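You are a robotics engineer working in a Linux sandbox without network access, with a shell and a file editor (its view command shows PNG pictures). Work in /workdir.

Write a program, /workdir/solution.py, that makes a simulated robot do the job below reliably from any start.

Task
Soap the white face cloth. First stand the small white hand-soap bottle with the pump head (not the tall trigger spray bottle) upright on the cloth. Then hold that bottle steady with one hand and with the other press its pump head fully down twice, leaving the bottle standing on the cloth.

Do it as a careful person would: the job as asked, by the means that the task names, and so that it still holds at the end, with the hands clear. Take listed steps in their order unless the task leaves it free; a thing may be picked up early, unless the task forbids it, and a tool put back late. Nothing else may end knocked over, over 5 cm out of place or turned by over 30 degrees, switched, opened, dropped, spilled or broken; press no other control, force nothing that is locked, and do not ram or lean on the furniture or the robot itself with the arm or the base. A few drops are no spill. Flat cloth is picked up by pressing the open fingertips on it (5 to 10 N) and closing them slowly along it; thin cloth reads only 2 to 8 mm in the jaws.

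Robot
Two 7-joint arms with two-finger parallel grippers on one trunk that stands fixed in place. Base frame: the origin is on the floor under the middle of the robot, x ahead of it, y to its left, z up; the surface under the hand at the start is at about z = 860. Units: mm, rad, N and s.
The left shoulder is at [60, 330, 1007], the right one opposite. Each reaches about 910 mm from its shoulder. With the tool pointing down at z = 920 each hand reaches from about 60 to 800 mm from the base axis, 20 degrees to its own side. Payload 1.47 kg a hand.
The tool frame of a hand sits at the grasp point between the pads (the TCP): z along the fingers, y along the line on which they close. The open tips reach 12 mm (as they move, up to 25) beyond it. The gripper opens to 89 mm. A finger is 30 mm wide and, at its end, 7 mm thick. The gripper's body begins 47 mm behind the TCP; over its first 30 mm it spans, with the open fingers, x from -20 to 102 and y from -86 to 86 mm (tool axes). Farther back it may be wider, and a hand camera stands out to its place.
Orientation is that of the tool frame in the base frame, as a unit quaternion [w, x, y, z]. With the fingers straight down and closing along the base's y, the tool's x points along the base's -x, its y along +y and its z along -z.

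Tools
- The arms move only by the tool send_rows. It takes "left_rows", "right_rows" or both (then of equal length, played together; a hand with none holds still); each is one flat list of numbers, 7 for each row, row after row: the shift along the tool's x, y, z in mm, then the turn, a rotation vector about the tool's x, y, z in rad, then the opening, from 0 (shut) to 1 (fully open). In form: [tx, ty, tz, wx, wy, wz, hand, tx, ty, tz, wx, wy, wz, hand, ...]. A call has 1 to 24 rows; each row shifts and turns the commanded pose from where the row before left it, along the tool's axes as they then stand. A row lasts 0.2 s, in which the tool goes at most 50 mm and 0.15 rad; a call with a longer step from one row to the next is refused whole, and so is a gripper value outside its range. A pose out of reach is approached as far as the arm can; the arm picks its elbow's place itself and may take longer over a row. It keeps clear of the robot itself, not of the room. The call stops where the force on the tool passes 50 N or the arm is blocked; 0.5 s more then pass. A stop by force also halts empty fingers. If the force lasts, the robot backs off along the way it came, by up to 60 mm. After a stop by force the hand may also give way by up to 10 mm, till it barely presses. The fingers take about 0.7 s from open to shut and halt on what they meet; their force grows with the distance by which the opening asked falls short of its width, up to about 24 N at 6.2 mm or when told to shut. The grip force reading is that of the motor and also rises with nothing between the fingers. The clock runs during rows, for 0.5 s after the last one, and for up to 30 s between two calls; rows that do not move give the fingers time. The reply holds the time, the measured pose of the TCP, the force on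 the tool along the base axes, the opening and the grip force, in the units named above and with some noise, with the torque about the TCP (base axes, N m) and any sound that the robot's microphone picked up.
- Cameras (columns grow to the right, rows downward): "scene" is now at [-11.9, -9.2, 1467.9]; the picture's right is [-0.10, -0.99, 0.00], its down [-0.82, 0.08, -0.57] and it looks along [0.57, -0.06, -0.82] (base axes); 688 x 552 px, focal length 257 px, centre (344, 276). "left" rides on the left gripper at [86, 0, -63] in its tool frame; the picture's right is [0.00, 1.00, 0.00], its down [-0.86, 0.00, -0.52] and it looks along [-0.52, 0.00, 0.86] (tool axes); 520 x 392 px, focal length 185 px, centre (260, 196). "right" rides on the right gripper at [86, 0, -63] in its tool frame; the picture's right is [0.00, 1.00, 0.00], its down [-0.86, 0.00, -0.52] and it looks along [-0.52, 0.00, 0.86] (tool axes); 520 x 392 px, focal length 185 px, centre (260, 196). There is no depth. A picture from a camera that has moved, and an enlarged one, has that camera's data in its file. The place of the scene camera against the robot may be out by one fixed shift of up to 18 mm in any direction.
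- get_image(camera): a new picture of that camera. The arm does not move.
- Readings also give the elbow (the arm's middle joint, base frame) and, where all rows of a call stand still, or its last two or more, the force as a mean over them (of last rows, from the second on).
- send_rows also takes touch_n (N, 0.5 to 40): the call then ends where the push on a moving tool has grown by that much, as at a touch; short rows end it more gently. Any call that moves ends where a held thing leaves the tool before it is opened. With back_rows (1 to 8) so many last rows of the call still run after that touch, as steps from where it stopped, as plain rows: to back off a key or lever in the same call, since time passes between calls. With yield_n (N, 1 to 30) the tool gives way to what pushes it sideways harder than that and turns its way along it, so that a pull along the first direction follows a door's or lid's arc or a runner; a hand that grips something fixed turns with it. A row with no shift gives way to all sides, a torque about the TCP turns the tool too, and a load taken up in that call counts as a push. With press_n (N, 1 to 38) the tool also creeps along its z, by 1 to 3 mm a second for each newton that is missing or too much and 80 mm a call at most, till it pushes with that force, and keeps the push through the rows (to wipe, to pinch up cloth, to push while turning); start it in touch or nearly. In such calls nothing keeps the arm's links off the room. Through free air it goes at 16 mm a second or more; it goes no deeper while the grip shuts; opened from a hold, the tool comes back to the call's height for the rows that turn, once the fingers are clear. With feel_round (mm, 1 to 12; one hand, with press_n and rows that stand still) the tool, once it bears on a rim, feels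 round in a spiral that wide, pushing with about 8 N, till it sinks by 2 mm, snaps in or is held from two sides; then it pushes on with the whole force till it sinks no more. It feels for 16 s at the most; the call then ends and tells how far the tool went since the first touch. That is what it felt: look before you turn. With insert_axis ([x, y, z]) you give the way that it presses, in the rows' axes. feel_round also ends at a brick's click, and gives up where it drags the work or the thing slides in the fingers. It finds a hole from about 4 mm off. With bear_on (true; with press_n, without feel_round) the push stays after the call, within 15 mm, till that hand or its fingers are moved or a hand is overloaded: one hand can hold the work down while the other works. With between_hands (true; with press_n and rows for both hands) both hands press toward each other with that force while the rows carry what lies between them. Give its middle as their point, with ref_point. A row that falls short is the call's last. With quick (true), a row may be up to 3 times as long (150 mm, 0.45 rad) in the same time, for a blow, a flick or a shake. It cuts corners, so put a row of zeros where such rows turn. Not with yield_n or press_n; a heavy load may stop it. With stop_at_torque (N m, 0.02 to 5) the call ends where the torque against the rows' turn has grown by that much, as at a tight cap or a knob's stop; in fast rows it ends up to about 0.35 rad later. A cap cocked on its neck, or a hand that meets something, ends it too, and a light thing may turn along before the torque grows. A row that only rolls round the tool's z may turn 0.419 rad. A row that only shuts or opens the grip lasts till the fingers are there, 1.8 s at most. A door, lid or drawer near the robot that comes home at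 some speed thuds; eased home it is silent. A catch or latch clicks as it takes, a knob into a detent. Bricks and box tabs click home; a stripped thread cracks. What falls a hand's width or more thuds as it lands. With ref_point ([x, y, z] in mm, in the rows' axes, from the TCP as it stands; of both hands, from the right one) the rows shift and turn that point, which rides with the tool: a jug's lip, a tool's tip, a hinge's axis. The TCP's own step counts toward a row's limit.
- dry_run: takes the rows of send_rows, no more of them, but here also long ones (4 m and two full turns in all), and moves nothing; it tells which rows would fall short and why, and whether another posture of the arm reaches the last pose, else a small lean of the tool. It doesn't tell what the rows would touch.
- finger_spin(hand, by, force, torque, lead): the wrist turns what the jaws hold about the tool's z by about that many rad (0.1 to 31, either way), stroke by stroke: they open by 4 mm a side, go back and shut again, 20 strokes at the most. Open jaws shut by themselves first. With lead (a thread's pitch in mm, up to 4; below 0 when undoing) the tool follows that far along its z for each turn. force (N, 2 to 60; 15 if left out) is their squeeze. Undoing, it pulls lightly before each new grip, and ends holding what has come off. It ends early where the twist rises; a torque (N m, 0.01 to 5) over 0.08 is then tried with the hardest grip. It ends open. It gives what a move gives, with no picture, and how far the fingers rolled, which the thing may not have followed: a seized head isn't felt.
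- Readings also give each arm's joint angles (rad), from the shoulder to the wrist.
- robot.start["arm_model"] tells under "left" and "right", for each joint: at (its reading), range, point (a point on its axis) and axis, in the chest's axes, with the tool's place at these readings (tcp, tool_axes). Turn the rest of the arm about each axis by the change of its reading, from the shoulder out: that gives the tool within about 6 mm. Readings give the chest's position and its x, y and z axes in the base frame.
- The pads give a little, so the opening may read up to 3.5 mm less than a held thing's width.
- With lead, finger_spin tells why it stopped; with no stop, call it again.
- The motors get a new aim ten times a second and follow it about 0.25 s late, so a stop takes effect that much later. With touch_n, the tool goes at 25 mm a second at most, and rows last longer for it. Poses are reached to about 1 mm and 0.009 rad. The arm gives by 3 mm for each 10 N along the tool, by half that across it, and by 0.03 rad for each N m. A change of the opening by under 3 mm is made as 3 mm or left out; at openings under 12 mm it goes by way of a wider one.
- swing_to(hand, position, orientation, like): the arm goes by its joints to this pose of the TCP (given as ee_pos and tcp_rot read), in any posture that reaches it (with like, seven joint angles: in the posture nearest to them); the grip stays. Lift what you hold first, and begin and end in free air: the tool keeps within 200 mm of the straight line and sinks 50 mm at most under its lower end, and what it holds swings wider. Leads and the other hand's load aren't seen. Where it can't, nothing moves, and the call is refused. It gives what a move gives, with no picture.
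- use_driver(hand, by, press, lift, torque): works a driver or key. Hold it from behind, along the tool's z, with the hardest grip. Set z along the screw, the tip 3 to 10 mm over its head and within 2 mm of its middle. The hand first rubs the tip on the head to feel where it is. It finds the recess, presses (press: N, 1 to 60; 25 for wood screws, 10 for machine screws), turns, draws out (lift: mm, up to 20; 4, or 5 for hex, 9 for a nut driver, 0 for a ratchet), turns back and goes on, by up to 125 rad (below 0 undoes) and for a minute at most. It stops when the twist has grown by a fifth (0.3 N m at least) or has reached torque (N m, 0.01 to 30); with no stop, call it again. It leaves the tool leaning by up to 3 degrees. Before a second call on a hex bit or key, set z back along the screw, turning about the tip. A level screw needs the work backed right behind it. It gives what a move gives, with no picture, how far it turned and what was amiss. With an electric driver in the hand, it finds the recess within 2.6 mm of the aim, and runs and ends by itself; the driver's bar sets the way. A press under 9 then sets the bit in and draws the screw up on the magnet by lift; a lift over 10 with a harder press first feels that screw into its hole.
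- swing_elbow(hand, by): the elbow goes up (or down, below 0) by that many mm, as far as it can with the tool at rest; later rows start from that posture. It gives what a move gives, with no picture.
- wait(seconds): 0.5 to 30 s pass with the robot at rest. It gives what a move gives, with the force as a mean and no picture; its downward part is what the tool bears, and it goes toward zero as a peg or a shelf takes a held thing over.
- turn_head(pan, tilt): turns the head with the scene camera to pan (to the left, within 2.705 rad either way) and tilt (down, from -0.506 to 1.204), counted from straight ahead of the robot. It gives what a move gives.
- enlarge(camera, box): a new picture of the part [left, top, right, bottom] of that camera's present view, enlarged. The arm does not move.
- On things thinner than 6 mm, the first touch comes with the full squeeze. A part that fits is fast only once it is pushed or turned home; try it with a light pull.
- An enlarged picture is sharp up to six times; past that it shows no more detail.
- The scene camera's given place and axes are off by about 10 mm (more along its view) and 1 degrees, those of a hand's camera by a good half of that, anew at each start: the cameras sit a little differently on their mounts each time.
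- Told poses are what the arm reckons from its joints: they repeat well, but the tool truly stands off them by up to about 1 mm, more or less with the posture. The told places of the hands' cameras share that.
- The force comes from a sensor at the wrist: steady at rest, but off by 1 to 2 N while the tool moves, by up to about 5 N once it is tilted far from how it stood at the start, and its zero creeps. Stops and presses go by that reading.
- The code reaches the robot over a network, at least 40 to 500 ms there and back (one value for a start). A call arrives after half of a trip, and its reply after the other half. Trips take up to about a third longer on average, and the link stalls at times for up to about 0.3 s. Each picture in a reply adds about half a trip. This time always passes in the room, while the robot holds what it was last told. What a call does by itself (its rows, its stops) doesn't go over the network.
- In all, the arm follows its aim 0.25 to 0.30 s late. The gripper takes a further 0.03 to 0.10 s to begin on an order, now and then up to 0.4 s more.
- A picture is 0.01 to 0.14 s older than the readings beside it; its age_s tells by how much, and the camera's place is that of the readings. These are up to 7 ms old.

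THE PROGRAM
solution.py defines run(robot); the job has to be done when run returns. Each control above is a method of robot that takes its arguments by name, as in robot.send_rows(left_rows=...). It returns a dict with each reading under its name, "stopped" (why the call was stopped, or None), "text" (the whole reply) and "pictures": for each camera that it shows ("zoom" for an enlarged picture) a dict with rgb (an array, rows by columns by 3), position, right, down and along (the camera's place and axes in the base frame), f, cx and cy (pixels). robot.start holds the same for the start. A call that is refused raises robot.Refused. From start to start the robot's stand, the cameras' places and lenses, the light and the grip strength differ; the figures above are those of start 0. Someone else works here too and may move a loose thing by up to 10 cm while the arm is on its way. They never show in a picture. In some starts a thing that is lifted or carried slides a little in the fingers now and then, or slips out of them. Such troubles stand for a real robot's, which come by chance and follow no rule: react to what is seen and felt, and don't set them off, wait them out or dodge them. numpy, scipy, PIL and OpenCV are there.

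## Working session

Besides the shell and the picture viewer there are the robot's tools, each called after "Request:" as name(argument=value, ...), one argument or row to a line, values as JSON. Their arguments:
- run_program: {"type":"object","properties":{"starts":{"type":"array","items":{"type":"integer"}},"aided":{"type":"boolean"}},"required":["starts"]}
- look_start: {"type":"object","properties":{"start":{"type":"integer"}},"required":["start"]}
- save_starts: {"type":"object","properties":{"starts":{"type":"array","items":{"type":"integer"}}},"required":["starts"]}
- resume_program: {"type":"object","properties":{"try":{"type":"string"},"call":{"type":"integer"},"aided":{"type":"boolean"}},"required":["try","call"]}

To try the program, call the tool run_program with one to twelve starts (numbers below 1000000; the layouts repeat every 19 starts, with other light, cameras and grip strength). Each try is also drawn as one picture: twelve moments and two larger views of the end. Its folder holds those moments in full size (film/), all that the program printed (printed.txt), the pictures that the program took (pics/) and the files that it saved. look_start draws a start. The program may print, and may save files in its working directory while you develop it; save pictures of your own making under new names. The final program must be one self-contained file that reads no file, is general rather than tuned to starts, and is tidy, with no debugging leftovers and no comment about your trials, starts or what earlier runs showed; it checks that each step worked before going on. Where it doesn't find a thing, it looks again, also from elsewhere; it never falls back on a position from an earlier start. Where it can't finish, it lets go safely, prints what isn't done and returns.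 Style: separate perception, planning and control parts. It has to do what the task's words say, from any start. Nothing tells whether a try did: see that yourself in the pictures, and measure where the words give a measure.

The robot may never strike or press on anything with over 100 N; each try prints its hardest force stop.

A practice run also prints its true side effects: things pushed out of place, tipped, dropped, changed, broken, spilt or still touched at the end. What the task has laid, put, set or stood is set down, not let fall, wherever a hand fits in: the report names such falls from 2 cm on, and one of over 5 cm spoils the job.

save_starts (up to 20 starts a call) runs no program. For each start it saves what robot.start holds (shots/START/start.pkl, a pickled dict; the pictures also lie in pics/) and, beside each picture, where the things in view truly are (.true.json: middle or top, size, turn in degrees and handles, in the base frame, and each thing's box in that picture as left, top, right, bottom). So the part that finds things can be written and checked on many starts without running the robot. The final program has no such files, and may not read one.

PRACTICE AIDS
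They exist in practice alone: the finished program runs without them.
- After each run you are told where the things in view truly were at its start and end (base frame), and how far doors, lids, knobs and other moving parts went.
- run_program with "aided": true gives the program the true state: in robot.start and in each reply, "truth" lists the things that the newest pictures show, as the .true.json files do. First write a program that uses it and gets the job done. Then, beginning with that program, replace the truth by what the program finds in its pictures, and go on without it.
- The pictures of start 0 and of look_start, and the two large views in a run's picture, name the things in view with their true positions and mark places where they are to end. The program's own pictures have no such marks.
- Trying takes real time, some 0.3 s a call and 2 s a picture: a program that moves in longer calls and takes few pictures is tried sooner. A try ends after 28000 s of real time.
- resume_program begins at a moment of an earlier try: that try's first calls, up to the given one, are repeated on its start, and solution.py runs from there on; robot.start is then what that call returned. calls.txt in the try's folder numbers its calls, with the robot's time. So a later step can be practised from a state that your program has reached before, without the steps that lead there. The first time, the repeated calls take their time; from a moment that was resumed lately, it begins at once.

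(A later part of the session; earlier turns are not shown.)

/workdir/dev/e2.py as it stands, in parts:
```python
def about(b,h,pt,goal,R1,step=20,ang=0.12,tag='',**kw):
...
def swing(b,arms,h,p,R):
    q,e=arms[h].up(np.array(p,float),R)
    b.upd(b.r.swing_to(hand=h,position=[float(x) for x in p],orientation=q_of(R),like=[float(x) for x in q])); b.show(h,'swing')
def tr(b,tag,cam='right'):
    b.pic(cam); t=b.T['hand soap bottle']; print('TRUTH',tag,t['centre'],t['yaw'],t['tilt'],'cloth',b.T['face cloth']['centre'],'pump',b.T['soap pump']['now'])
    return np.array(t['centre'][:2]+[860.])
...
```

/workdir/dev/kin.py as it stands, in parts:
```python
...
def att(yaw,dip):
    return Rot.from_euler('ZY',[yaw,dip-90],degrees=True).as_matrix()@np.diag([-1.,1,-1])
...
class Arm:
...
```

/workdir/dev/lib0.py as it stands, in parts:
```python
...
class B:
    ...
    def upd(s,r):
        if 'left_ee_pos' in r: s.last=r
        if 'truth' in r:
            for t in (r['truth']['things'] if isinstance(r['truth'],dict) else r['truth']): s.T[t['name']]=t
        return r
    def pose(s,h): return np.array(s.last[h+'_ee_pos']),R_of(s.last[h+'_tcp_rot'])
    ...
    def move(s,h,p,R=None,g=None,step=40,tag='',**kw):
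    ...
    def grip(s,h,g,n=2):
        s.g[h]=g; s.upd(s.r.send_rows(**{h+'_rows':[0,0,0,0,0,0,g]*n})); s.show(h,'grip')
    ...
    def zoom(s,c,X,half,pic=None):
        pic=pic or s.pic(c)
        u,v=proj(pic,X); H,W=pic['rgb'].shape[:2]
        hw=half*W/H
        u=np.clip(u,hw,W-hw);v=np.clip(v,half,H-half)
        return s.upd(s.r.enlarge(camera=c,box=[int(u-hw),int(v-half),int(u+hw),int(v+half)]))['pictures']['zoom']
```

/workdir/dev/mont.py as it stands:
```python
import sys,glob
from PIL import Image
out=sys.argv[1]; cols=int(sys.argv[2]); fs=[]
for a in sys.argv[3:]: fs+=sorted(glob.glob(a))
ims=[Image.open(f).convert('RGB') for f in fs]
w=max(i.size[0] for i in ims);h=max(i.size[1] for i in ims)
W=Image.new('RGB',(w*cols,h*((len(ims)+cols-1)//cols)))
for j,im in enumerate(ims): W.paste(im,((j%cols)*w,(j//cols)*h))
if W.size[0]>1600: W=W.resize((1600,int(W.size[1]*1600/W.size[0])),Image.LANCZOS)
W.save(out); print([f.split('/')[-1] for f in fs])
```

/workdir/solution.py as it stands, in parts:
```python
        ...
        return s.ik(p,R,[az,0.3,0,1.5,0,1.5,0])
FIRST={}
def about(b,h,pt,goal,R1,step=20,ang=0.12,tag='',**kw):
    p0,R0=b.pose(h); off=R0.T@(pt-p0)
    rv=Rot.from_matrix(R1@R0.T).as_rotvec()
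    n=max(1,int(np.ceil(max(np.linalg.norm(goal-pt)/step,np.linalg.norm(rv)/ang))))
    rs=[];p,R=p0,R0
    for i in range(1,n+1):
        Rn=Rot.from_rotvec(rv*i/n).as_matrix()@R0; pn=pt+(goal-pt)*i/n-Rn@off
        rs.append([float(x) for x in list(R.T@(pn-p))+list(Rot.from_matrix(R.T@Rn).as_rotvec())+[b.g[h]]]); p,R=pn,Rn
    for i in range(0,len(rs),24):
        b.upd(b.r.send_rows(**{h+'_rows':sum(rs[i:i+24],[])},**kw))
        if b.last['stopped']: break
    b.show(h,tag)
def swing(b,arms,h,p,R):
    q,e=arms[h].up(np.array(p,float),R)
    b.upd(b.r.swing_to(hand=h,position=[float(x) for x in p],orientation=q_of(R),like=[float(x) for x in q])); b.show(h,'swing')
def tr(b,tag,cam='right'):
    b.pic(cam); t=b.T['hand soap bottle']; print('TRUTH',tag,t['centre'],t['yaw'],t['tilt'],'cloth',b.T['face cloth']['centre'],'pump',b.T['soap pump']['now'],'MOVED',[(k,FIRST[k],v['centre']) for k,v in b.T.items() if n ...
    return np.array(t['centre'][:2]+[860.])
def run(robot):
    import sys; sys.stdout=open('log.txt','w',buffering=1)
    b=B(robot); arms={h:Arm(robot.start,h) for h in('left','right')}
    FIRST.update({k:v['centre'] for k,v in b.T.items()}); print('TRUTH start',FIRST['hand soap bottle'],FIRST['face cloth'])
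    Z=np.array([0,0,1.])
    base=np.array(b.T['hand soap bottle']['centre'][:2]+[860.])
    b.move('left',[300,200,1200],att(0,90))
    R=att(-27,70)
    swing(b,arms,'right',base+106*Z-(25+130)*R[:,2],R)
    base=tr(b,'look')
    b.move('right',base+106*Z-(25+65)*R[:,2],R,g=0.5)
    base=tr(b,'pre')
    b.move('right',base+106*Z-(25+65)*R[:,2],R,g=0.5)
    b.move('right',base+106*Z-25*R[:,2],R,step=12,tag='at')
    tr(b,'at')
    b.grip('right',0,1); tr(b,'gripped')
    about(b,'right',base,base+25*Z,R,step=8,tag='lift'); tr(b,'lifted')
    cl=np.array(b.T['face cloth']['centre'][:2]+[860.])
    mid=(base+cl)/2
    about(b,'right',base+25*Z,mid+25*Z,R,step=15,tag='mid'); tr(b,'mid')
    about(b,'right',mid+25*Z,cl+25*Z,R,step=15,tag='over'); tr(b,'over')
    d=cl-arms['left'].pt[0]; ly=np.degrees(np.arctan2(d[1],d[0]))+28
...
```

View /workdir/pics/z.png

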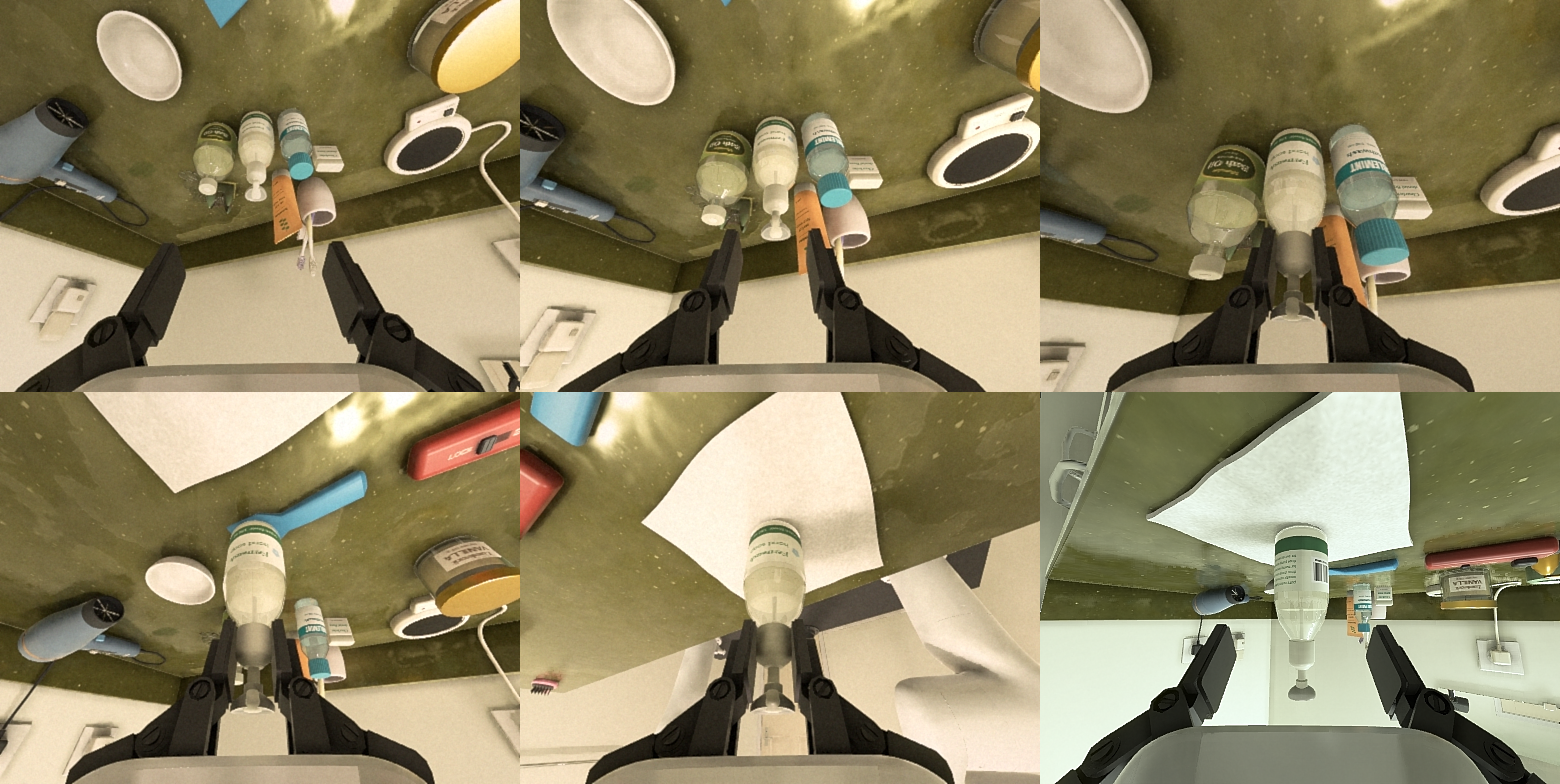

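Request:
run_program(
  starts=[1,2,3,4,5,6,7,8],
  aided=true,
)

```text
start 1: the program ran to its end; ended at 32 s after 25 calls; force stops 0; side effects: none; picture: runs/005_start1/film.png
truly, at the start (base frame, mm): hand soap bottle middle [648.0, -373.0, 924.0], turned -117.0 degrees; face cloth middle [333.0, -282.0, 863.0], its own corners [[240.0, -185.0, 863.0], [234.0, -369.0, 864.0], [420.0, -376.0, 863.0], [425.0, -192.0, 863.0]], 100% lying open; soap pump middle [647.0, -372.0, 1003.0], slid to -0.0 (shut 0.0, open 9.0); lighter button middle [497.0, -91.0, 884.0], slid to -0.0 (shut 0.0, open 5.0); candle lighter middle [499.0, -71.0, 870.0], turned 86.0 degrees; candle snuffer middle [563.0, 40.0, 877.0], turned 88.0 degrees; bath oil cap middle [639.0, -441.0, 975.0], turned -125.0 degrees; small dish middle [505.0, -445.0, 875.0], turned -90.0 degrees; candle lid middle [645.0, -125.0, 923.0], turned -90.0 degrees; plastic scraper middle [494.0, -285.0, 867.0], turned -86.0 degrees; mouthwash cap middle [665.0, -320.0, 970.0], turned -130.0 degrees; spray bottle trigger middle [735.0, 110.0, 1085.0], turned to -0.0 degrees (shut 0.0, open 20.0); jar candle middle [645.0, -125.0, 893.0], turned -90.0 degrees; tealight holder middle [650.0, -15.0, 873.0], turned -90.0 degrees; bath oil bottle middle [639.0, -441.0, 919.0], turned -125.0 degrees
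truly, at the end (base frame, mm): hand soap bottle middle [332.0, -284.0, 928.0], turned 52.0 degrees; face cloth middle [333.0, -282.0, 863.0], its own corners [[240.0, -185.0, 863.0], [234.0, -369.0, 864.0], [420.0, -376.0, 863.0], [425.0, -192.0, 863.0]], 100% lying open; soap pump middle [334.0, -285.0, 1007.0], slid to -0.0 (shut 0.0, open 9.0); plastic scraper middle [494.0, -285.0, 867.0], turned -86.0 degrees; lighter safety slide middle [494.0, -141.0, 882.0], slid to 0.0 (shut 0.0, open 10.0); small dish middle [505.0, -445.0, 875.0], turned -90.0 degrees; candle lighter middle [499.0, -71.0, 870.0], turned 86.0 degrees; lighter button middle [497.0, -91.0, 884.0], slid to -0.0 (shut 0.0, open 5.0); mouthwash cap middle [665.0, -320.0, 970.0], turned -130.0 degrees; bath oil cap middle [639.0, -441.0, 975.0], turned -125.0 degrees; mouthwash bottle middle [665.0, -320.0, 918.0], turned -130.0 degrees; bath oil bottle middle [639.0, -441.0, 919.0], turned -125.0 degrees; candle lid middle [645.0, -125.0, 923.0], turned -90.0 degrees; jar candle middle [645.0, -125.0, 893.0], turned -90.0 degrees; top vanity drawer middle [501.0, -70.0, 742.0], slid to 0.0 (shut 0.0, open 615.0); floss lid middle [746.0, -285.0, 906.0], turned to -0.0 degrees (shut 0.0, open 120.0)
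truly, parts that move: soap pump slides from 0 (shut) to 9 (open) mm: -0 at the start, -0 to -0 on the way, -0 at the end; lighter button slides from 0 (shut) to 5 (open) mm: -0 at the start, -0 to -0 on the way, -0 at the end; spray bottle trigger turns from 0 (shut) to 20 (open) degrees: -0 at the start, -0 to -0 on the way, -0 at the end; floss lid turns from 0 (shut) to 120 (open) degrees: -0 at the start, -0 to -0 on the way, -0 at the end; lighter safety slide slides from 0 (shut) to 10 (open) mm: 0 at the start, 0 to 0 on the way, 0 at the end; top vanity drawer slides from 0 (shut) to 615 (open) mm: 0 at the start, 0 to 0 on the way, 0 at the end

start 2: the program ran to its end; ended at 32 s after 25 calls; force stops 0; side effects: none; picture: runs/005_start2/film.png
truly, at the start (base frame, mm): hand soap bottle middle [698.0, -273.0, 924.0], turned -117.0 degrees; face cloth middle [383.0, -182.0, 863.0], its own corners [[290.0, -85.0, 863.0], [284.0, -269.0, 864.0], [470.0, -276.0, 863.0], [475.0, -92.0, 863.0]], 100% lying open; soap pump middle [697.0, -272.0, 1003.0], slid to -0.0 (shut 0.0, open 9.0); small dish middle [555.0, -345.0, 875.0], turned -90.0 degrees; lighter button middle [547.0, 9.0, 884.0], slid to -0.0 (shut 0.0, open 5.0); candle lighter middle [549.0, 29.0, 870.0], turned 86.0 degrees; bath oil cap middle [689.0, -341.0, 975.0], turned -125.0 degrees; plastic scraper middle [544.0, -185.0, 867.0], turned -86.0 degrees
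truly, at the end (base frame, mm): hand soap bottle middle [384.0, -185.0, 928.0], turned 53.0 degrees; face cloth middle [383.0, -182.0, 863.0], its own corners [[290.0, -85.0, 863.0], [284.0, -269.0, 864.0], [470.0, -276.0, 863.0], [475.0, -92.0, 863.0]], 100% lying open; soap pump middle [383.0, -184.0, 1007.0], slid to -0.0 (shut 0.0, open 9.0); plastic scraper middle [544.0, -185.0, 867.0], turned -86.0 degrees; lighter safety slide middle [544.0, -41.0, 882.0], slid to 0.0 (shut 0.0, open 10.0); small dish middle [555.0, -345.0, 875.0], turned -90.0 degrees; candle lighter middle [549.0, 29.0, 870.0], turned 86.0 degrees; lighter button middle [547.0, 9.0, 884.0], slid to -0.0 (shut 0.0, open 5.0); mouthwash cap middle [715.0, -220.0, 970.0], turned -130.0 degrees; mouthwash bottle middle [715.0, -220.0, 918.0], turned -130.0 degrees; bath oil bottle middle [689.0, -341.0, 919.0], turned -125.0 degrees; candle lid middle [695.0, -25.0, 923.0], turned -90.0 degrees; jar candle middle [695.0, -25.0, 893.0], turned -90.0 degrees; top vanity drawer middle [551.0, 30.0, 742.0], slid to 0.0 (shut 0.0, open 615.0); candle snuffer middle [613.0, 140.0, 877.0], turned 88.0 degrees; floss lid middle [796.0, -185.0, 906.0], turned to -0.0 degrees (shut 0.0, open 120.0)
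truly, parts that move: soap pump slides from 0 (shut) to 9 (open) mm: -0 at the start, -0 to -0 on the way, -0 at the end; lighter button slides from 0 (shut) to 5 (open) mm: -0 at the start, -0 to -0 on the way, -0 at the end; floss lid turns from 0 (shut) to 120 (open) degrees: -0 at the start, -0 to -0 on the way, -0 at the end; top vanity drawer slides from 0 (shut) to 615 (open) mm: 0 at the start, 0 to 0 on the way, 0 at the end; lighter safety slide slides from 0 (shut) to 10 (open) mm: 0 at the start, 0 to 0 on the way, 0 at the end

start 3: the program ran to its end; ended at 36 s after 25 calls; force stops 0; side effects: none; picture: runs/005_start3/film.png
truly, at the start (base frame, mm): hand soap bottle middle [748.0, -372.0, 924.0], turned -117.0 degrees; face cloth middle [433.0, -282.0, 863.0], its own corners [[340.0, -185.0, 863.0], [334.0, -369.0, 864.0], [520.0, -376.0, 863.0], [525.0, -192.0, 863.0]], 100% lying open; soap pump middle [747.0, -372.0, 1003.0], slid to -0.0 (shut 0.0, open 9.0)
truly, at the end (base frame, mm): hand soap bottle middle [434.0, -281.0, 928.0], turned 54.0 degrees; face cloth middle [433.0, -282.0, 863.0], its own corners [[340.0, -185.0, 863.0], [334.0, -369.0, 864.0], [520.0, -376.0, 863.0], [525.0, -192.0, 863.0]], 100% lying open; soap pump middle [434.0, -281.0, 1007.0], slid to -0.0 (shut 0.0, open 9.0); plastic scraper middle [594.0, -285.0, 867.0], turned -86.0 degrees; lighter safety slide middle [594.0, -141.0, 882.0], slid to 0.0 (shut 0.0, open 10.0); small dish middle [605.0, -445.0, 875.0], turned -90.0 degrees; candle lighter middle [599.0, -71.0, 870.0], turned 86.0 degrees; lighter button middle [597.0, -91.0, 884.0], slid to -0.0 (shut 0.0, open 5.0); mouthwash cap middle [765.0, -320.0,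 970.0], turned -130.0 degrees; bath oil cap middle [739.0, -441.0, 975.0], turned -125.0 degrees; mouthwash bottle middle [765.0, -320.0, 918.0], turned -130.0 degrees; candle lid middle [745.0, -125.0, 923.0], turned -90.0 degrees; bath oil bottle middle [739.0, -441.0, 919.0], turned -125.0 degrees; jar candle middle [745.0, -125.0, 893.0], turned -90.0 degrees; top vanity drawer middle [601.0, -70.0, 742.0], slid to 0.0 (shut 0.0, open 615.0); candle snuffer middle [663.0, 40.0, 877.0], turned 88.0 degrees
truly, parts that move: soap pump slides from 0 (shut) to 9 (open) mm: -0 at the start, -0 to -0 on the way, -0 at the end; floss lid turns from 0 (shut) to 120 (open) degrees: -0 at the start, -0 to -0 on the way, -0 at the end; lighter safety slide slides from 0 (shut) to 10 (open) mm: 0 at the start, 0 to 0 on the way, 0 at the end; top vanity drawer slides from 0 (shut) to 615 (open) mm: 0 at the start, 0 to 0 on the way, 0 at the end; lighter button slides from 0 (shut) to 5 (open) mm: -0 at the start, -0 to -0 on the way, -0 at the end

start 4: the program ran to its end; ended at 35 s after 25 calls; force stops 0; side effects: none; picture: runs/005_start4/film.png
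truly, at the start (base frame, mm): hand soap bottle middle [648.0, -323.0, 924.0], turned -117.0 degrees; face cloth middle [333.0, -232.0, 863.0], its own corners [[240.0, -135.0, 863.0], [234.0, -319.0, 864.0], [420.0, -326.0, 863.0], [425.0, -142.0, 863.0]], 100% lying open; soap pump middle [647.0, -322.0, 1003.0], slid to -0.0 (shut 0.0, open 9.0); lighter button middle [497.0, -41.0, 884.0], slid to -0.0 (shut 0.0, open 5.0); candle lighter middle [499.0, -21.0, 870.0], turned 86.0 degrees; candle snuffer middle [563.0, 90.0, 877.0], turned 88.0 degrees; candle lid middle [645.0, -75.0, 923.0], turned -90.0 degrees; plastic scraper middle [494.0, -235.0, 867.0], turned -86.0 degrees
truly, at the end (base frame, mm): hand soap bottle middle [334.0, -235.0, 928.0], turned 54.0 degrees; face cloth middle [333.0, -232.0, 863.0], its own corners [[240.0, -135.0, 863.0], [234.0, -319.0, 864.0], [420.0, -326.0, 863.0], [425.0, -142.0, 863.0]], 100% lying open; soap pump middle [335.0, -236.0, 1007.0], slid to -0.0 (shut 0.0, open 9.0); plastic scraper middle [494.0, -235.0, 867.0], turned -86.0 degrees; lighter safety slide middle [494.0, -91.0, 882.0], slid to 0.0 (shut 0.0, open 10.0); small dish middle [505.0, -395.0, 875.0], turned -90.0 degrees; candle lighter middle [499.0, -21.0, 870.0], turned 86.0 degrees; lighter button middle [497.0, -41.0, 884.0], slid to -0.0 (shut 0.0, open 5.0); mouthwash cap middle [665.0, -270.0, 970.0], turned -130.0 degrees; bath oil cap middle [639.0, -391.0, 975.0], turned -125.0 degrees; mouthwash bottle middle [665.0, -270.0, 918.0], turned -130.0 degrees; bath oil bottle middle [639.0, -391.0, 919.0], turned -125.0 degrees; candle lid middle [645.0, -75.0, 923.0], turned -90.0 degrees; jar candle middle [645.0, -75.0, 893.0],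 turned -90.0 degrees; top vanity drawer middle [501.0, -20.0, 742.0], slid to 0.0 (shut 0.0, open 615.0); candle snuffer middle [563.0, 90.0, 877.0], turned 88.0 degrees
truly, parts that move: soap pump slides from 0 (shut) to 9 (open) mm: -0 at the start, -0 to -0 on the way, -0 at the end; lighter button slides from 0 (shut) to 5 (open) mm: -0 at the start, -0 to -0 on the way, -0 at the end; floss lid turns from 0 (shut) to 120 (open) degrees: -0 at the start, -0 to -0 on the way, -0 at the end; lighter safety slide slides from 0 (shut) to 10 (open) mm: 0 at the start, 0 to 0 on the way, 0 at the end; top vanity drawer slides from 0 (shut) to 615 (open) mm: 0 at the start, 0 to 0 on the way, 0 at the end

start 5: the program ran to its end; ended at 36 s after 25 calls; force stops 0; side effects: scraper was pushed out of place; face cloth was pushed out of place; picture: runs/005_start5/film.png
truly, at the start (base frame, mm): hand soap bottle middle [698.0, -173.0, 924.0], turned -117.0 degrees; face cloth middle [383.0, -82.0, 863.0], its own corners [[290.0, 15.0, 863.0], [284.0, -169.0, 864.0], [470.0, -176.0, 863.0], [475.0, 8.0, 863.0]], 100% lying open; soap pump middle [697.0, -172.0, 1003.0], slid to -0.0 (shut 0.0, open 9.0); lighter button middle [547.0, 109.0, 884.0], slid to -0.0 (shut 0.0, open 5.0); candle lighter middle [549.0, 129.0, 870.0], turned 86.0 degrees; plastic scraper middle [544.0, -85.0, 867.0], turned -86.0 degrees; small dish middle [555.0, -245.0, 875.0], turned -90.0 degrees
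truly, at the end (base frame, mm): hand soap bottle middle [385.0, -83.0, 924.0], turned 64.0 degrees; face cloth middle [326.0, -66.0, 869.0], its own corners [[237.0, 23.0, 860.0], [244.0, -161.0, 864.0], [390.0, -130.0, 863.0], [420.0, 11.0, 863.0]], 80% lying open; soap pump middle [386.0, -84.0, 1003.0], slid to -0.0 (shut 0.0, open 9.0); plastic scraper middle [458.0, -23.0, 867.0], turned -170.0 degrees; small dish middle [555.0, -245.0, 875.0], turned -90.0 degrees; candle lighter middle [549.0, 129.0, 870.0], turned 86.0 degrees; lighter button middle [547.0, 109.0, 884.0], slid to -0.0 (shut 0.0, open 5.0); mouthwash cap middle [715.0, -120.0, 970.0], turned -130.0 degrees; bath oil cap middle [689.0, -241.0, 975.0], turned -125.0 degrees; mouthwash bottle middle [715.0, -120.0, 918.0], turned -130.0 degrees; candle lid middle [695.0, 75.0, 923.0], turned -90.0 degrees; bath oil bottle middle [689.0, -241.0, 919.0], turned -125.0 degrees; jar candle middle [695.0, 75.0, 893.0], turned -90.0 degrees; top vanity drawer middle [551.0, 130.0, 742.0], slid to 0.0 (shut 0.0, open 615.0); floss lid middle [797.0, -85.0, 906.0], turned to -0.0 degrees (shut 0.0, open 120.0); candle snuffer middle [613.0, 240.0, 877.0], turned 88.0 degrees
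truly, parts that move: soap pump slides from 0 (shut) to 9 (open) mm: -0 at the start, -0 to 4.6 on the way, -0 at the end; lighter button slides from 0 (shut) to 5 (open) mm: -0 at the start, -0 to -0 on the way, -0 at the end; floss lid turns from 0 (shut) to 120 (open) degrees: -0 at the start, -0 to -0 on the way, -0 at the end; top vanity drawer slides from 0 (shut) to 615 (open) mm: 0 at the start, 0 to 0 on the way, 0 at the end; lighter safety slide slides from 0 (shut) to 10 (open) mm: 0 at the start, 0 to 0 on the way, 0 at the end

start 6: the program ran to its end; ended at 32 s after 25 calls; force stops 0; side effects: none; picture: runs/005_start6/film.png
truly, at the start (base frame, mm): hand soap bottle middle [748.0, -223.0, 924.0], turned -117.0 degrees; face cloth middle [433.0, -132.0, 863.0], its own corners [[340.0, -35.0, 863.0], [334.0, -219.0, 864.0], [520.0, -226.0, 863.0], [525.0, -42.0, 863.0]], 100% lying open; soap pump middle [747.0, -222.0, 1003.0], slid to -0.0 (shut 0.0, open 9.0); lighter button middle [597.0, 59.0, 884.0], slid to -0.0 (shut 0.0, open 5.0); candle lighter middle [599.0, 78.0, 870.0], turned 86.0 degrees; plastic scraper middle [594.0, -135.0, 867.0], turned -86.0 degrees; candle lid middle [745.0, 25.0, 923.0], turned -90.0 degrees; candle snuffer middle [663.0, 190.0, 877.0], turned 88.0 degrees
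truly, at the end (base frame, mm): hand soap bottle middle [431.0, -132.0, 928.0], turned 65.0 degrees; face cloth middle [433.0, -132.0, 863.0], its own corners [[340.0, -35.0, 863.0], [334.0, -219.0, 864.0], [520.0, -226.0, 863.0], [525.0, -42.0, 863.0]], 100% lying open; soap pump middle [432.0, -132.0, 1007.0], slid to -0.0 (shut 0.0, open 9.0); plastic scraper middle [594.0, -135.0, 867.0], turned -86.0 degrees; lighter safety slide middle [594.0, 9.0, 882.0], slid to 0.0 (shut 0.0, open 10.0); small dish middle [605.0, -295.0, 875.0], turned -90.0 degrees; candle lighter middle [599.0, 78.0, 870.0], turned 86.0 degrees; lighter button middle [597.0, 59.0, 884.0], slid to -0.0 (shut 0.0, open 5.0); mouthwash cap middle [765.0, -170.0, 970.0], turned -130.0 degrees; mouthwash bottle middle [765.0, -170.0, 918.0], turned -130.0 degrees; candle lid middle [745.0, 25.0, 923.0], turned -90.0 degrees; bath oil bottle middle [739.0, -291.0, 919.0], turned -125.0 degrees; jar candle middle [745.0, 25.0, 893.0], turned -90.0 degrees; top vanity drawer middle [601.0, 80.0, 742.0], slid to 0.0 (shut 0.0, open 615.0); candle snuffer middle [663.0, 190.0, 877.0], turned 88.0 degrees; floss lid middle [847.0, -135.0, 906.0], turned to -0.0 degrees (shut 0.0, open 120.0)
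truly, parts that move: soap pump slides from 0 (shut) to 9 (open) mm: -0 at the start, -0 to -0 on the way, -0 at the end; lighter button slides from 0 (shut) to 5 (open) mm: -0 at the start, -0 to -0 on the way, -0 at the end; floss lid turns from 0 (shut) to 120 (open) degrees: -0 at the start, -0 to -0 on the way, -0 at the end; lighter safety slide slides from 0 (shut) to 10 (open) mm: 0 at the start, 0 to 0 on the way, 0 at the end; top vanity drawer slides from 0 (shut) to 615 (open) mm: 0 at the start, 0 to 0 on the way, 0 at the end

start 7: the program ran to its end; ended at 33 s after 25 calls; force stops 0; side effects: none; picture: runs/005_start7/film.png
truly, at the start (base frame, mm): hand soap bottle middle [648.0, -273.0, 924.0], turned -117.0 degrees; face cloth middle [333.0, -182.0, 863.0], its own corners [[240.0, -85.0, 863.0], [234.0, -269.0, 864.0], [420.0, -276.0, 863.0], [425.0, -92.0, 863.0]], 100% lying open; soap pump middle [647.0, -272.0, 1003.0], slid to -0.0 (shut 0.0, open 9.0); lighter button middle [497.0, 9.0, 884.0], slid to -0.0 (shut 0.0, open 5.0); candle lighter middle [499.0, 29.0, 870.0], turned 86.0 degrees; candle snuffer middle [563.0, 140.0, 877.0], turned 88.0 degrees; plastic scraper middle [494.0, -185.0, 867.0], turned -86.0 degrees; candle lid middle [645.0, -25.0, 923.0], turned -90.0 degrees; jar candle middle [645.0, -25.0, 893.0], turned -90.0 degrees; small dish middle [505.0, -345.0, 875.0], turned -90.0 degrees; bath oil cap middle [639.0, -341.0, 975.0], turned -125.0 degrees; tealight holder middle [650.0, 85.0, 873.0], turned -90.0 degrees
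truly, at the end (base frame, mm): hand soap bottle middle [332.0, -181.0, 928.0], turned 56.0 degrees; face cloth middle [333.0, -182.0, 863.0], its own corners [[240.0, -85.0, 863.0], [234.0, -269.0, 864.0], [420.0, -276.0, 863.0], [425.0, -92.0, 863.0]], 100% lying open; soap pump middle [333.0, -181.0, 1007.0], slid to -0.0 (shut 0.0, open 9.0); plastic scraper middle [494.0, -185.0, 867.0], turned -86.0 degrees; lighter safety slide middle [494.0, -41.0, 882.0], slid to 0.0 (shut 0.0, open 10.0); small dish middle [505.0, -345.0, 875.0], turned -90.0 degrees; candle lighter middle [499.0, 29.0, 870.0], turned 86.0 degrees; lighter button middle [497.0, 9.0, 884.0], slid to -0.0 (shut 0.0, open 5.0); mouthwash cap middle [665.0, -220.0, 970.0], turned -130.0 degrees; bath oil cap middle [639.0, -341.0, 975.0], turned -125.0 degrees; mouthwash bottle middle [665.0, -220.0, 918.0], turned -130.0 degrees; candle lid middle [645.0, -25.0, 923.0], turned -90.0 degrees; bath oil bottle middle [639.0, -341.0, 919.0], turned -125.0 degrees; jar candle middle [645.0, -25.0, 893.0], turned -90.0 degrees; top vanity drawer middle [501.0, 30.0, 742.0], slid to 0.0 (shut 0.0, open 615.0); candle snuffer middle [563.0, 140.0, 877.0], turned 88.0 degrees
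truly, parts that move: soap pump slides from 0 (shut) to 9 (open) mm: -0 at the start, -0 to -0 on the way, -0 at the end; lighter button slides from 0 (shut) to 5 (open) mm: -0 at the start, -0 to -0 on the way, -0 at the end; spray bottle trigger turns from 0 (shut) to 20 (open) degrees: -0 at the start, -0 to -0 on the way, -0 at the end; floss lid turns from 0 (shut) to 120 (open) degrees: -0 at the start, -0 to -0 on the way, -0 at the end; lighter safety slide slides from 0 (shut) to 10 (open) mm: 0 at the start, 0 to 0 on the way, 0 at the end; top vanity drawer slides from 0 (shut) to 615 (open) mm: 0 at the start, 0 to 0 on the way, 0 at the end

start 8: the program ran to its end; ended at 33 s after 25 calls; force stops 0; side effects: none; picture: runs/005_start8/film.png
truly, at the start (base frame, mm): hand soap bottle middle [648.0, -372.0, 924.0], turned -117.0 degrees; face cloth middle [333.0, -282.0, 863.0], its own corners [[240.0, -185.0, 863.0], [234.0, -369.0, 864.0], [420.0, -376.0, 863.0], [425.0, -192.0, 863.0]], 100% lying open; soap pump middle [647.0, -372.0, 1003.0], slid to -0.0 (shut 0.0, open 9.0); lighter button middle [497.0, -91.0, 884.0], slid to -0.0 (shut 0.0, open 5.0); candle lighter middle [499.0, -71.0, 870.0], turned 86.0 degrees; small dish middle [505.0, -445.0, 875.0], turned -90.0 degrees; bath oil cap middle [639.0, -441.0, 975.0], turned -125.0 degrees; candle snuffer middle [563.0, 40.0, 877.0], turned 88.0 degrees; candle lid middle [645.0, -125.0, 923.0], turned -90.0 degrees; plastic scraper middle [494.0, -285.0, 867.0], turned -86.0 degrees; hair dryer middle [566.0, -689.0, 883.0], turned -90.0 degrees; bath oil bottle middle [639.0, -441.0, 919.0], turned -125.0 degrees; jar candle middle [645.0, -125.0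, 893.0], turned -90.0 degrees; mouthwash cap middle [665.0, -320.0, 970.0], turned -130.0 degrees; tealight holder middle [650.0, -15.0, 873.0], turned -90.0 degrees
truly, at the end (base frame, mm): hand soap bottle middle [332.0, -285.0, 928.0], turned 52.0 degrees; face cloth middle [333.0, -282.0, 863.0], its own corners [[240.0, -185.0, 863.0], [234.0, -369.0, 864.0], [420.0, -376.0, 863.0], [425.0, -192.0, 863.0]], 100% lying open; soap pump middle [334.0, -286.0, 1007.0], slid to -0.0 (shut 0.0, open 9.0); plastic scraper middle [494.0, -285.0, 867.0], turned -86.0 degrees; lighter safety slide middle [494.0, -141.0, 882.0], slid to 0.0 (shut 0.0, open 10.0); small dish middle [505.0, -445.0, 875.0], turned -90.0 degrees; candle lighter middle [499.0, -71.0, 870.0], turned 86.0 degrees; lighter button middle [497.0, -91.0, 884.0], slid to -0.0 (shut 0.0, open 5.0); mouthwash cap middle [665.0, -320.0, 970.0], turned -130.0 degrees; bath oil cap middle [639.0, -441.0, 975.0], turned -125.0 degrees; mouthwash bottle middle [665.0, -320.0, 918.0], turned -130.0 degrees; bath oil bottle middle [639.0, -441.0, 919.0], turned -125.0 degrees; candle lid middle [645.0, -125.0, 923.0], turned -90.0 degrees; jar candle middle [645.0, -125.0, 893.0], turned -90.0 degrees; top vanity drawer middle [501.0, -70.0, 742.0], slid to 0.0 (shut 0.0, open 615.0); floss lid middle [747.0, -285.0, 906.0], turned to -0.0 degrees (shut 0.0, open 120.0)
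truly, parts that move: soap pump slides from 0 (shut) to 9 (open) mm: -0 at the start, -0 to -0 on the way, -0 at the end; lighter button slides from 0 (shut) to 5 (open) mm: -0 at the start, -0 to -0 on the way, -0 at the end; floss lid turns from 0 (shut) to 120 (open) degrees: -0 at the start, -0 to -0 on the way, -0 at the end; lighter safety slide slides from 0 (shut) to 10 (open) mm: 0 at the start, 0 to 0 on the way, 0 at the end; top vanity drawer slides from 0 (shut) to 615 (open) mm: 0 at the start, 0 to 0 on the way, 0 at the end
```

```bash
cd /workdir; sed -e 's/ Tq=\[[^]]*\]//; s/ j=\[[^]]*\]//; s/ el=\[[^]]*\]//; s/stop=None \[\]//; s/cloth \[[^]]*\]//' runs/005_start5/log.txt | cut -c1-400 | tail -19; for i in 1 2 3 4 6 7 8; do echo $i; grep -E "TRUTH (start|pre|gripped|lifted|mid|over|turn)" runs/005_start$i/log.txt | sed 's/cloth.*MOVED//; s/TRUTH//; s/\.0//g' | tr '\n' '|'; echo; done; python3 dev/mont.py pics/z.png 3 $(ls runs/005_start5/pics/*_right.png | tail -7 | head -6)
```

```text
at t=10.6 right p=[691.0, -169.0, 989.5] F=[-0.4, -0.5, 0.6] w=44.4 gf=0.1 
TRUTH at [698.0, -173.0, 924.0] -117.0 0  pump -0.0 MOVED []
grip t=12.5 right p=[690.8, -169.1, 989.3] F=[-0.4, -0.6, 0.4] w=23.7 gf=28.2 
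TRUTH gripped [698.0, -173.0, 924.0] -117.0 0  pump -0.0 MOVED []
lift t=14.4 right p=[691.1, -169.0, 1014.0] F=[-0.4, -0.5, 0.2] w=23.7 gf=27.9 
TRUTH lifted [698.0, -173.0, 924.0] -119.0 0  pump -0.0 MOVED []
mid t=17.9 right p=[535.0, -123.8, 1014.0] F=[0.3, -1.6, 0.4] w=23.7 gf=28.1 
TRUTH mid [542.0, -128.0, 924.0] -119.0 0  pump -0.0 MOVED [('plastic scraper', [544.0, -85.0, 867.0], [512.0, -78.0, 867.0])]
over t=21.4 right p=[377.6, -78.3, 1013.9] F=[0.5, -1.1, 0.1] w=23.7 gf=27.8 
TRUTH over [385.0, -82.0, 924.0] -119.0 0  pump -0.0 MOVED [('face cloth', [383.0, -82.0, 863.0], [327.0, -67.0, 869.0]), ('plastic scraper', [544.0, -85.0, 867.0], [457.0, -24.0, 867.0])]
turn t=25.4 right p=[387.1, -75.2, 1012.6] F=[0.6, -0.1, 4.8] w=23.7 gf=27.9 
TRUTH turn [384.0, -82.0, 924.0] 153.0 0  pump 1.8 MOVED [('face cloth', [383.0, -82.0, 863.0], [326.0, -66.0, 869.0]), ('plastic scraper', [544.0, -85.0, 867.0], [458.0, -23.0, 867.0])]
turn t=29.3 right p=[390.9, -86.3, 1009.3] F=[0.7, 1.0, 7.5] w=23.7 gf=28.2 
TRUTH turn [384.0, -83.0, 924.0] 64.0 0  pump 4.5 MOVED [('face cloth', [383.0, -82.0, 863.0], [326.0, -66.0, 869.0]), ('plastic scraper', [544.0, -85.0, 867.0], [458.0, -23.0, 867.0])]
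down t=31.2 right p=[391.3, -86.4, 1010.9] F=[-0.3, 0.4, 6.0] w=23.7 gf=27.5 stop=stopped in row 3 (right hand): the force on the tool changed by as much as was asked; the commanded pose now lies on the row's line, as far along as the tool got ["stopped in row 3 (right hand): the force on the tool changed by as much as was asked; the commanded pose now lies on the row's line, as far along as the t
TRUTH down [384.0, -83.0, 924.0] 64.0 0  pump 3.0 MOVED [('face cloth', [383.0, -82.0, 863.0], [326.0, -66.0, 869.0]), ('plastic scraper', [544.0, -85.0, 867.0], [458.0, -23.0, 867.0])]
grip t=34.4 right p=[391.6, -85.9, 1013.9] F=[0.2, -0.1, -0.4] w=49.1 gf=0.1 
 t=35.6 right p=[389.3, -88.0, 1077.5] F=[0.1, 0.2, -0.4] w=49.1 gf=0.1 
TRUTH released [385.0, -83.0, 924.0] 64.0 0  pump -0.0 MOVED [('face cloth', [383.0, -82.0, 863.0], [326.0, -66.0, 869.0]), ('plastic scraper', [544.0, -85.0, 867.0], [458.0, -23.0, 867.0])]
1
 start [648, -373, 924] [333, -282, 863]| pre [648, -373, 924] -117 0  []| gripped [648, -373, 924] -117 0  []| lifted [649, -372, 949] -117 0  []| mid [491, -326, 949] -117 1  []| over [334, -281, 948] -117 0  []| turn [334, -283, 944] 147 0  []| turn [332, -284, 939] 52 0  []|
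2
 start [698, -273, 924] [383, -182, 863]| pre [698, -273, 924] -117 0  []| gripped [698, -273, 924] -117 0  []| lifted [698, -273, 948] -117 0  []| mid [540, -227, 947] -117 0  []| over [383, -181, 945] -123 1  []| turn [386, -182, 941] 147 1  []| turn [383, -184, 930] 53 2  []|
3
 start [748, -372, 924] [433, -282, 863]| pre [748, -372, 924] -117 0  []| gripped [749, -372, 924] -117 1  []| lifted [749, -372, 949] -117 1  []| mid [591, -327, 949] -117 1  []| over [434, -283, 949] -117 1  []| turn [433, -282, 942] 146 1  []| turn [433, -281, 937] 54 1  []|
4
 start [648, -323, 924] [333, -232, 863]| pre [648, -323, 924] -117 0  []| gripped [648, -323, 924] -117 0  []| lifted [649, -323, 949] -117 0  []| mid [491, -277, 949] -118 1  []| over [333, -231, 950] -118 1  []| turn [335, -232, 944] 148 0  []| turn [333, -235, 940] 53 0  []|
6
 start [748, -223, 924] [433, -132, 863]| pre [748, -223, 924] -117 0  []| gripped [749, -222, 924] -117 0  []| lifted [750, -222, 949] -117 1  []| mid [592, -176, 950] -118 1  []| over [434, -131, 949] -118 1  []| turn [433, -133, 944] 154 1  []| turn [431, -131, 940] 67 1  []|
7
 start [648, -273, 924] [333, -182, 863]| pre [648, -273, 924] -117 0  []| gripped [648, -273, 924] -117 0  []| lifted [648, -273, 949] -117 0  []| mid [490, -228, 949] -117 0  []| over [333, -183, 949] -117 0  []| turn [332, -183, 945] 149 0  []| turn [331, -181, 940] 56 0  []|
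8
 start [648, -372, 924] [333, -282, 863]| pre [648, -372, 924] -117 0  []| gripped [649, -372, 924] -117 0  []| lifted [649, -372, 949] -117 0  []| mid [492, -327, 949] -117 0  []| over [334, -281, 949] -117 0  []| turn [335, -283, 944] 147 0  []| turn [332, -286, 939] 52 0  []|
['014_right.png', '017_right.png', '019_right.png', '022_right.png', '024_right.png', '027_right.png']
```

View /workdir/pics/z.png

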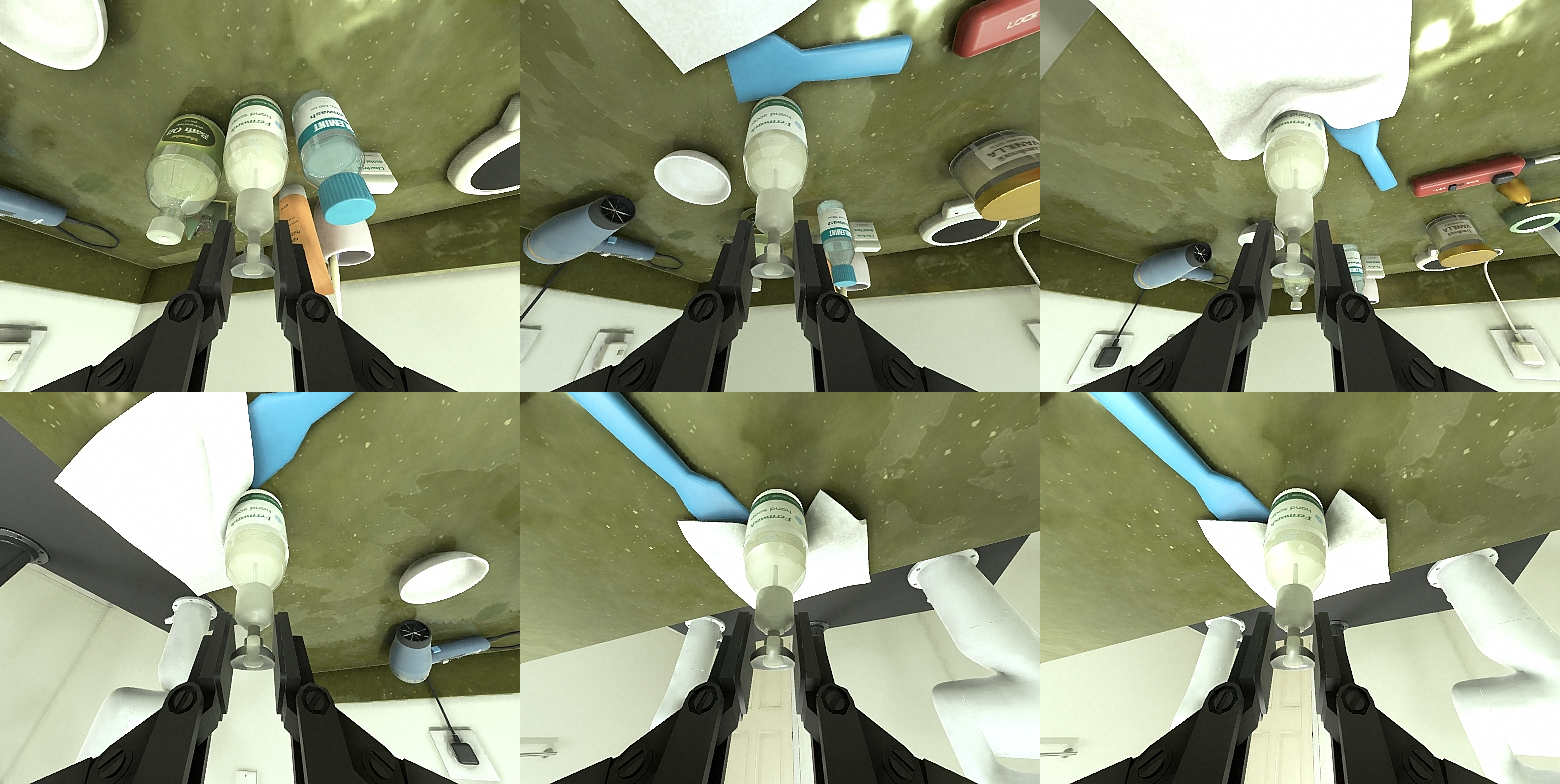

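```bash
cd /workdir; python3 - <<'E'
s=open('dev/e2.py').read()
s=s[:s.index("def tr(")]
s+='''
FIRST={}
Z=np.array([0,0,1.])
def st(b,tag):
    t=b.T['hand soap bottle']; r=b.last
    mv=[(k,FIRST[k],v['centre']) for k,v in b.T.items() if np.abs(np.array(FIRST.setdefault(k,v['centre']))-v['centre']).max()>3 and 'soap' not in k]
    p,R=b.pose('right'); sl=(p+25*R[:,2])[2]-106-(t['centre'][2]-64)
    print('S',tag,'t',r['time'],t['centre'],t['yaw'],t['tilt'],'slide %.0f'%sl,'F',r['right_wrist_force'],'w',r['right_gripper_width'],'stop' if r['stopped'] else '', 'MOVED %s'%mv if mv else '')
    return np.array(t['centre'][:2]+[t['centre'][2]-64.]),sl
def snap(b,cam,tag,pic=None):
    pic=pic or b.pic(cam)
    PICS.append(dict(tag=tag,cam=cam,pic=pic,truth=json.loads(json.dumps(b.T)),r={k:v for k,v in b.last.items() if k not in('pictures','truth','arm_model')}))
    return pic
PICS=[]
def run(robot):
    import sys; sys.stdout=open('log.txt','w',buffering=1)
    try: run2(robot)
    finally: pickle.dump(PICS,open('pics.pkl','wb'))
def run2(robot):
    b=B(robot); arms={h:Arm(robot.start,h) for h in('left','right')}
    st(b,'start')
    b.upd(robot.turn_head(pan=-0.2,tilt=0.8))
    swing(b,arms,'left',[300,370,1220],att(20,90)); st(b,'parkL')
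    swing(b,arms,'right',[300,-370,1220],att(-30,90)); st(b,'parkR')
    pic=snap(b,'scene','survey'); base,_=st(b,'survey')
    snap(b,'zoom','surveyzoom',b.zoom('scene',base+[-60,60,0],92,pic))
    snap(b,'right','park')
    R=att(-27,70)
    swing(b,arms,'right',base+106*Z-(25+150)*R[:,2],R)
    pic=snap(b,'right','look'); base,_=st(b,'look')
    snap(b,'zoom','lookzoom',b.zoom('right',base+85*Z,65,pic))
    def grasp(base,back):
        for k in range(3):
            b.move('right',base+106*Z-(25+back)*R[:,2],R,g=0.5)
            pic=snap(b,'right','pre'); nb,_=st(b,'pre')
            if np.linalg.norm(nb-base)<4: break
            base=nb
        b.move('right',base+106*Z-25*R[:,2],R,step=12); st(b,'at')
        b.grip('right',0,1); snap(b,'right','gripped'); return st(b,'gripped')[0]
    base=grasp(base,65)
    H=28; regr=0
    for k in range(60):
        foot,sl=st(b,'c')
        cl=np.array(b.T['face cloth']['centre'][:2]+[860.])
        if sl>11 or b.last['right_gripper_width']<15:
            snap(b,'right','slid'); regr+=1
            if regr>4: break
            about(b,'right',foot,foot-(foot[2]-855)*Z,R,step=3,touch_n=3); st(b,'setdown')
            b.grip('right',0.5,1); base,_=st(b,'opened')
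            if b.T['hand soap bottle']['tilt']>15: break
            base=grasp(base,30); continue
        goal=foot*[1,1,0]+(860+H)*Z
        if foot[2]>860+H-8:
            d=(cl-foot)*[1,1,0]; n=np.linalg.norm(d)
            if n<4: break
            goal+=d/n*min(n,40)
        about(b,'right',foot,goal,R,step=5,touch_n=1.5)
        if k%3==0: snap(b,'right','carry')
    foot,sl=st(b,'over'); snap(b,'scene','over')
    d=cl-arms['left'].pt[0]; ly=np.degrees(np.arctan2(d[1],d[0]))+28
    for f in (0.5,1):
        R=att(-27+(ly-180+27)*f,70)
        about(b,'right',foot,foot*[1,1,0]+878*Z,R); foot,sl=st(b,'turn')
    about(b,'right',foot,foot*[1,1,0]+855*Z,R,step=2,touch_n=3); st(b,'down')
    b.grip('right',0.55,1)
    p,_=b.pose('right'); b.move('right',p+70*Z); snap(b,'right','released'); base,_=st(b,'released')
    b.move('right',base+240*Z,att(ly-180,90),g=0); snap(b,'right','above'); snap(b,'scene','placed')
    RL=att(ly,40); c=base+58*Z-8*RL[:,2]
    swing(b,arms,'left',c-100*RL[:,2]+30*Z,RL); st(b,'left'); 
    b.move('left',c-70*RL[:,2],RL,g=1.0); snap(b,'left','prehold'); nb,_=st(b,'prehold')
    if np.linalg.norm(nb-base)<5:
        b.move('left',c,RL,step=12); b.grip('left',0,1); snap(b,'left','held'); st(b,'held'); b.grip('left',1,1); b.move('left',c-100*RL[:,2],RL)
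    b.upd(robot.turn_head(pan=2.5,tilt=-0.5))
'''
open('dev/e4.py','w').write(s)
E
cat dev/lib0.py dev/kin.py dev/e4.py > solution.py
```

```text
(no output)
```

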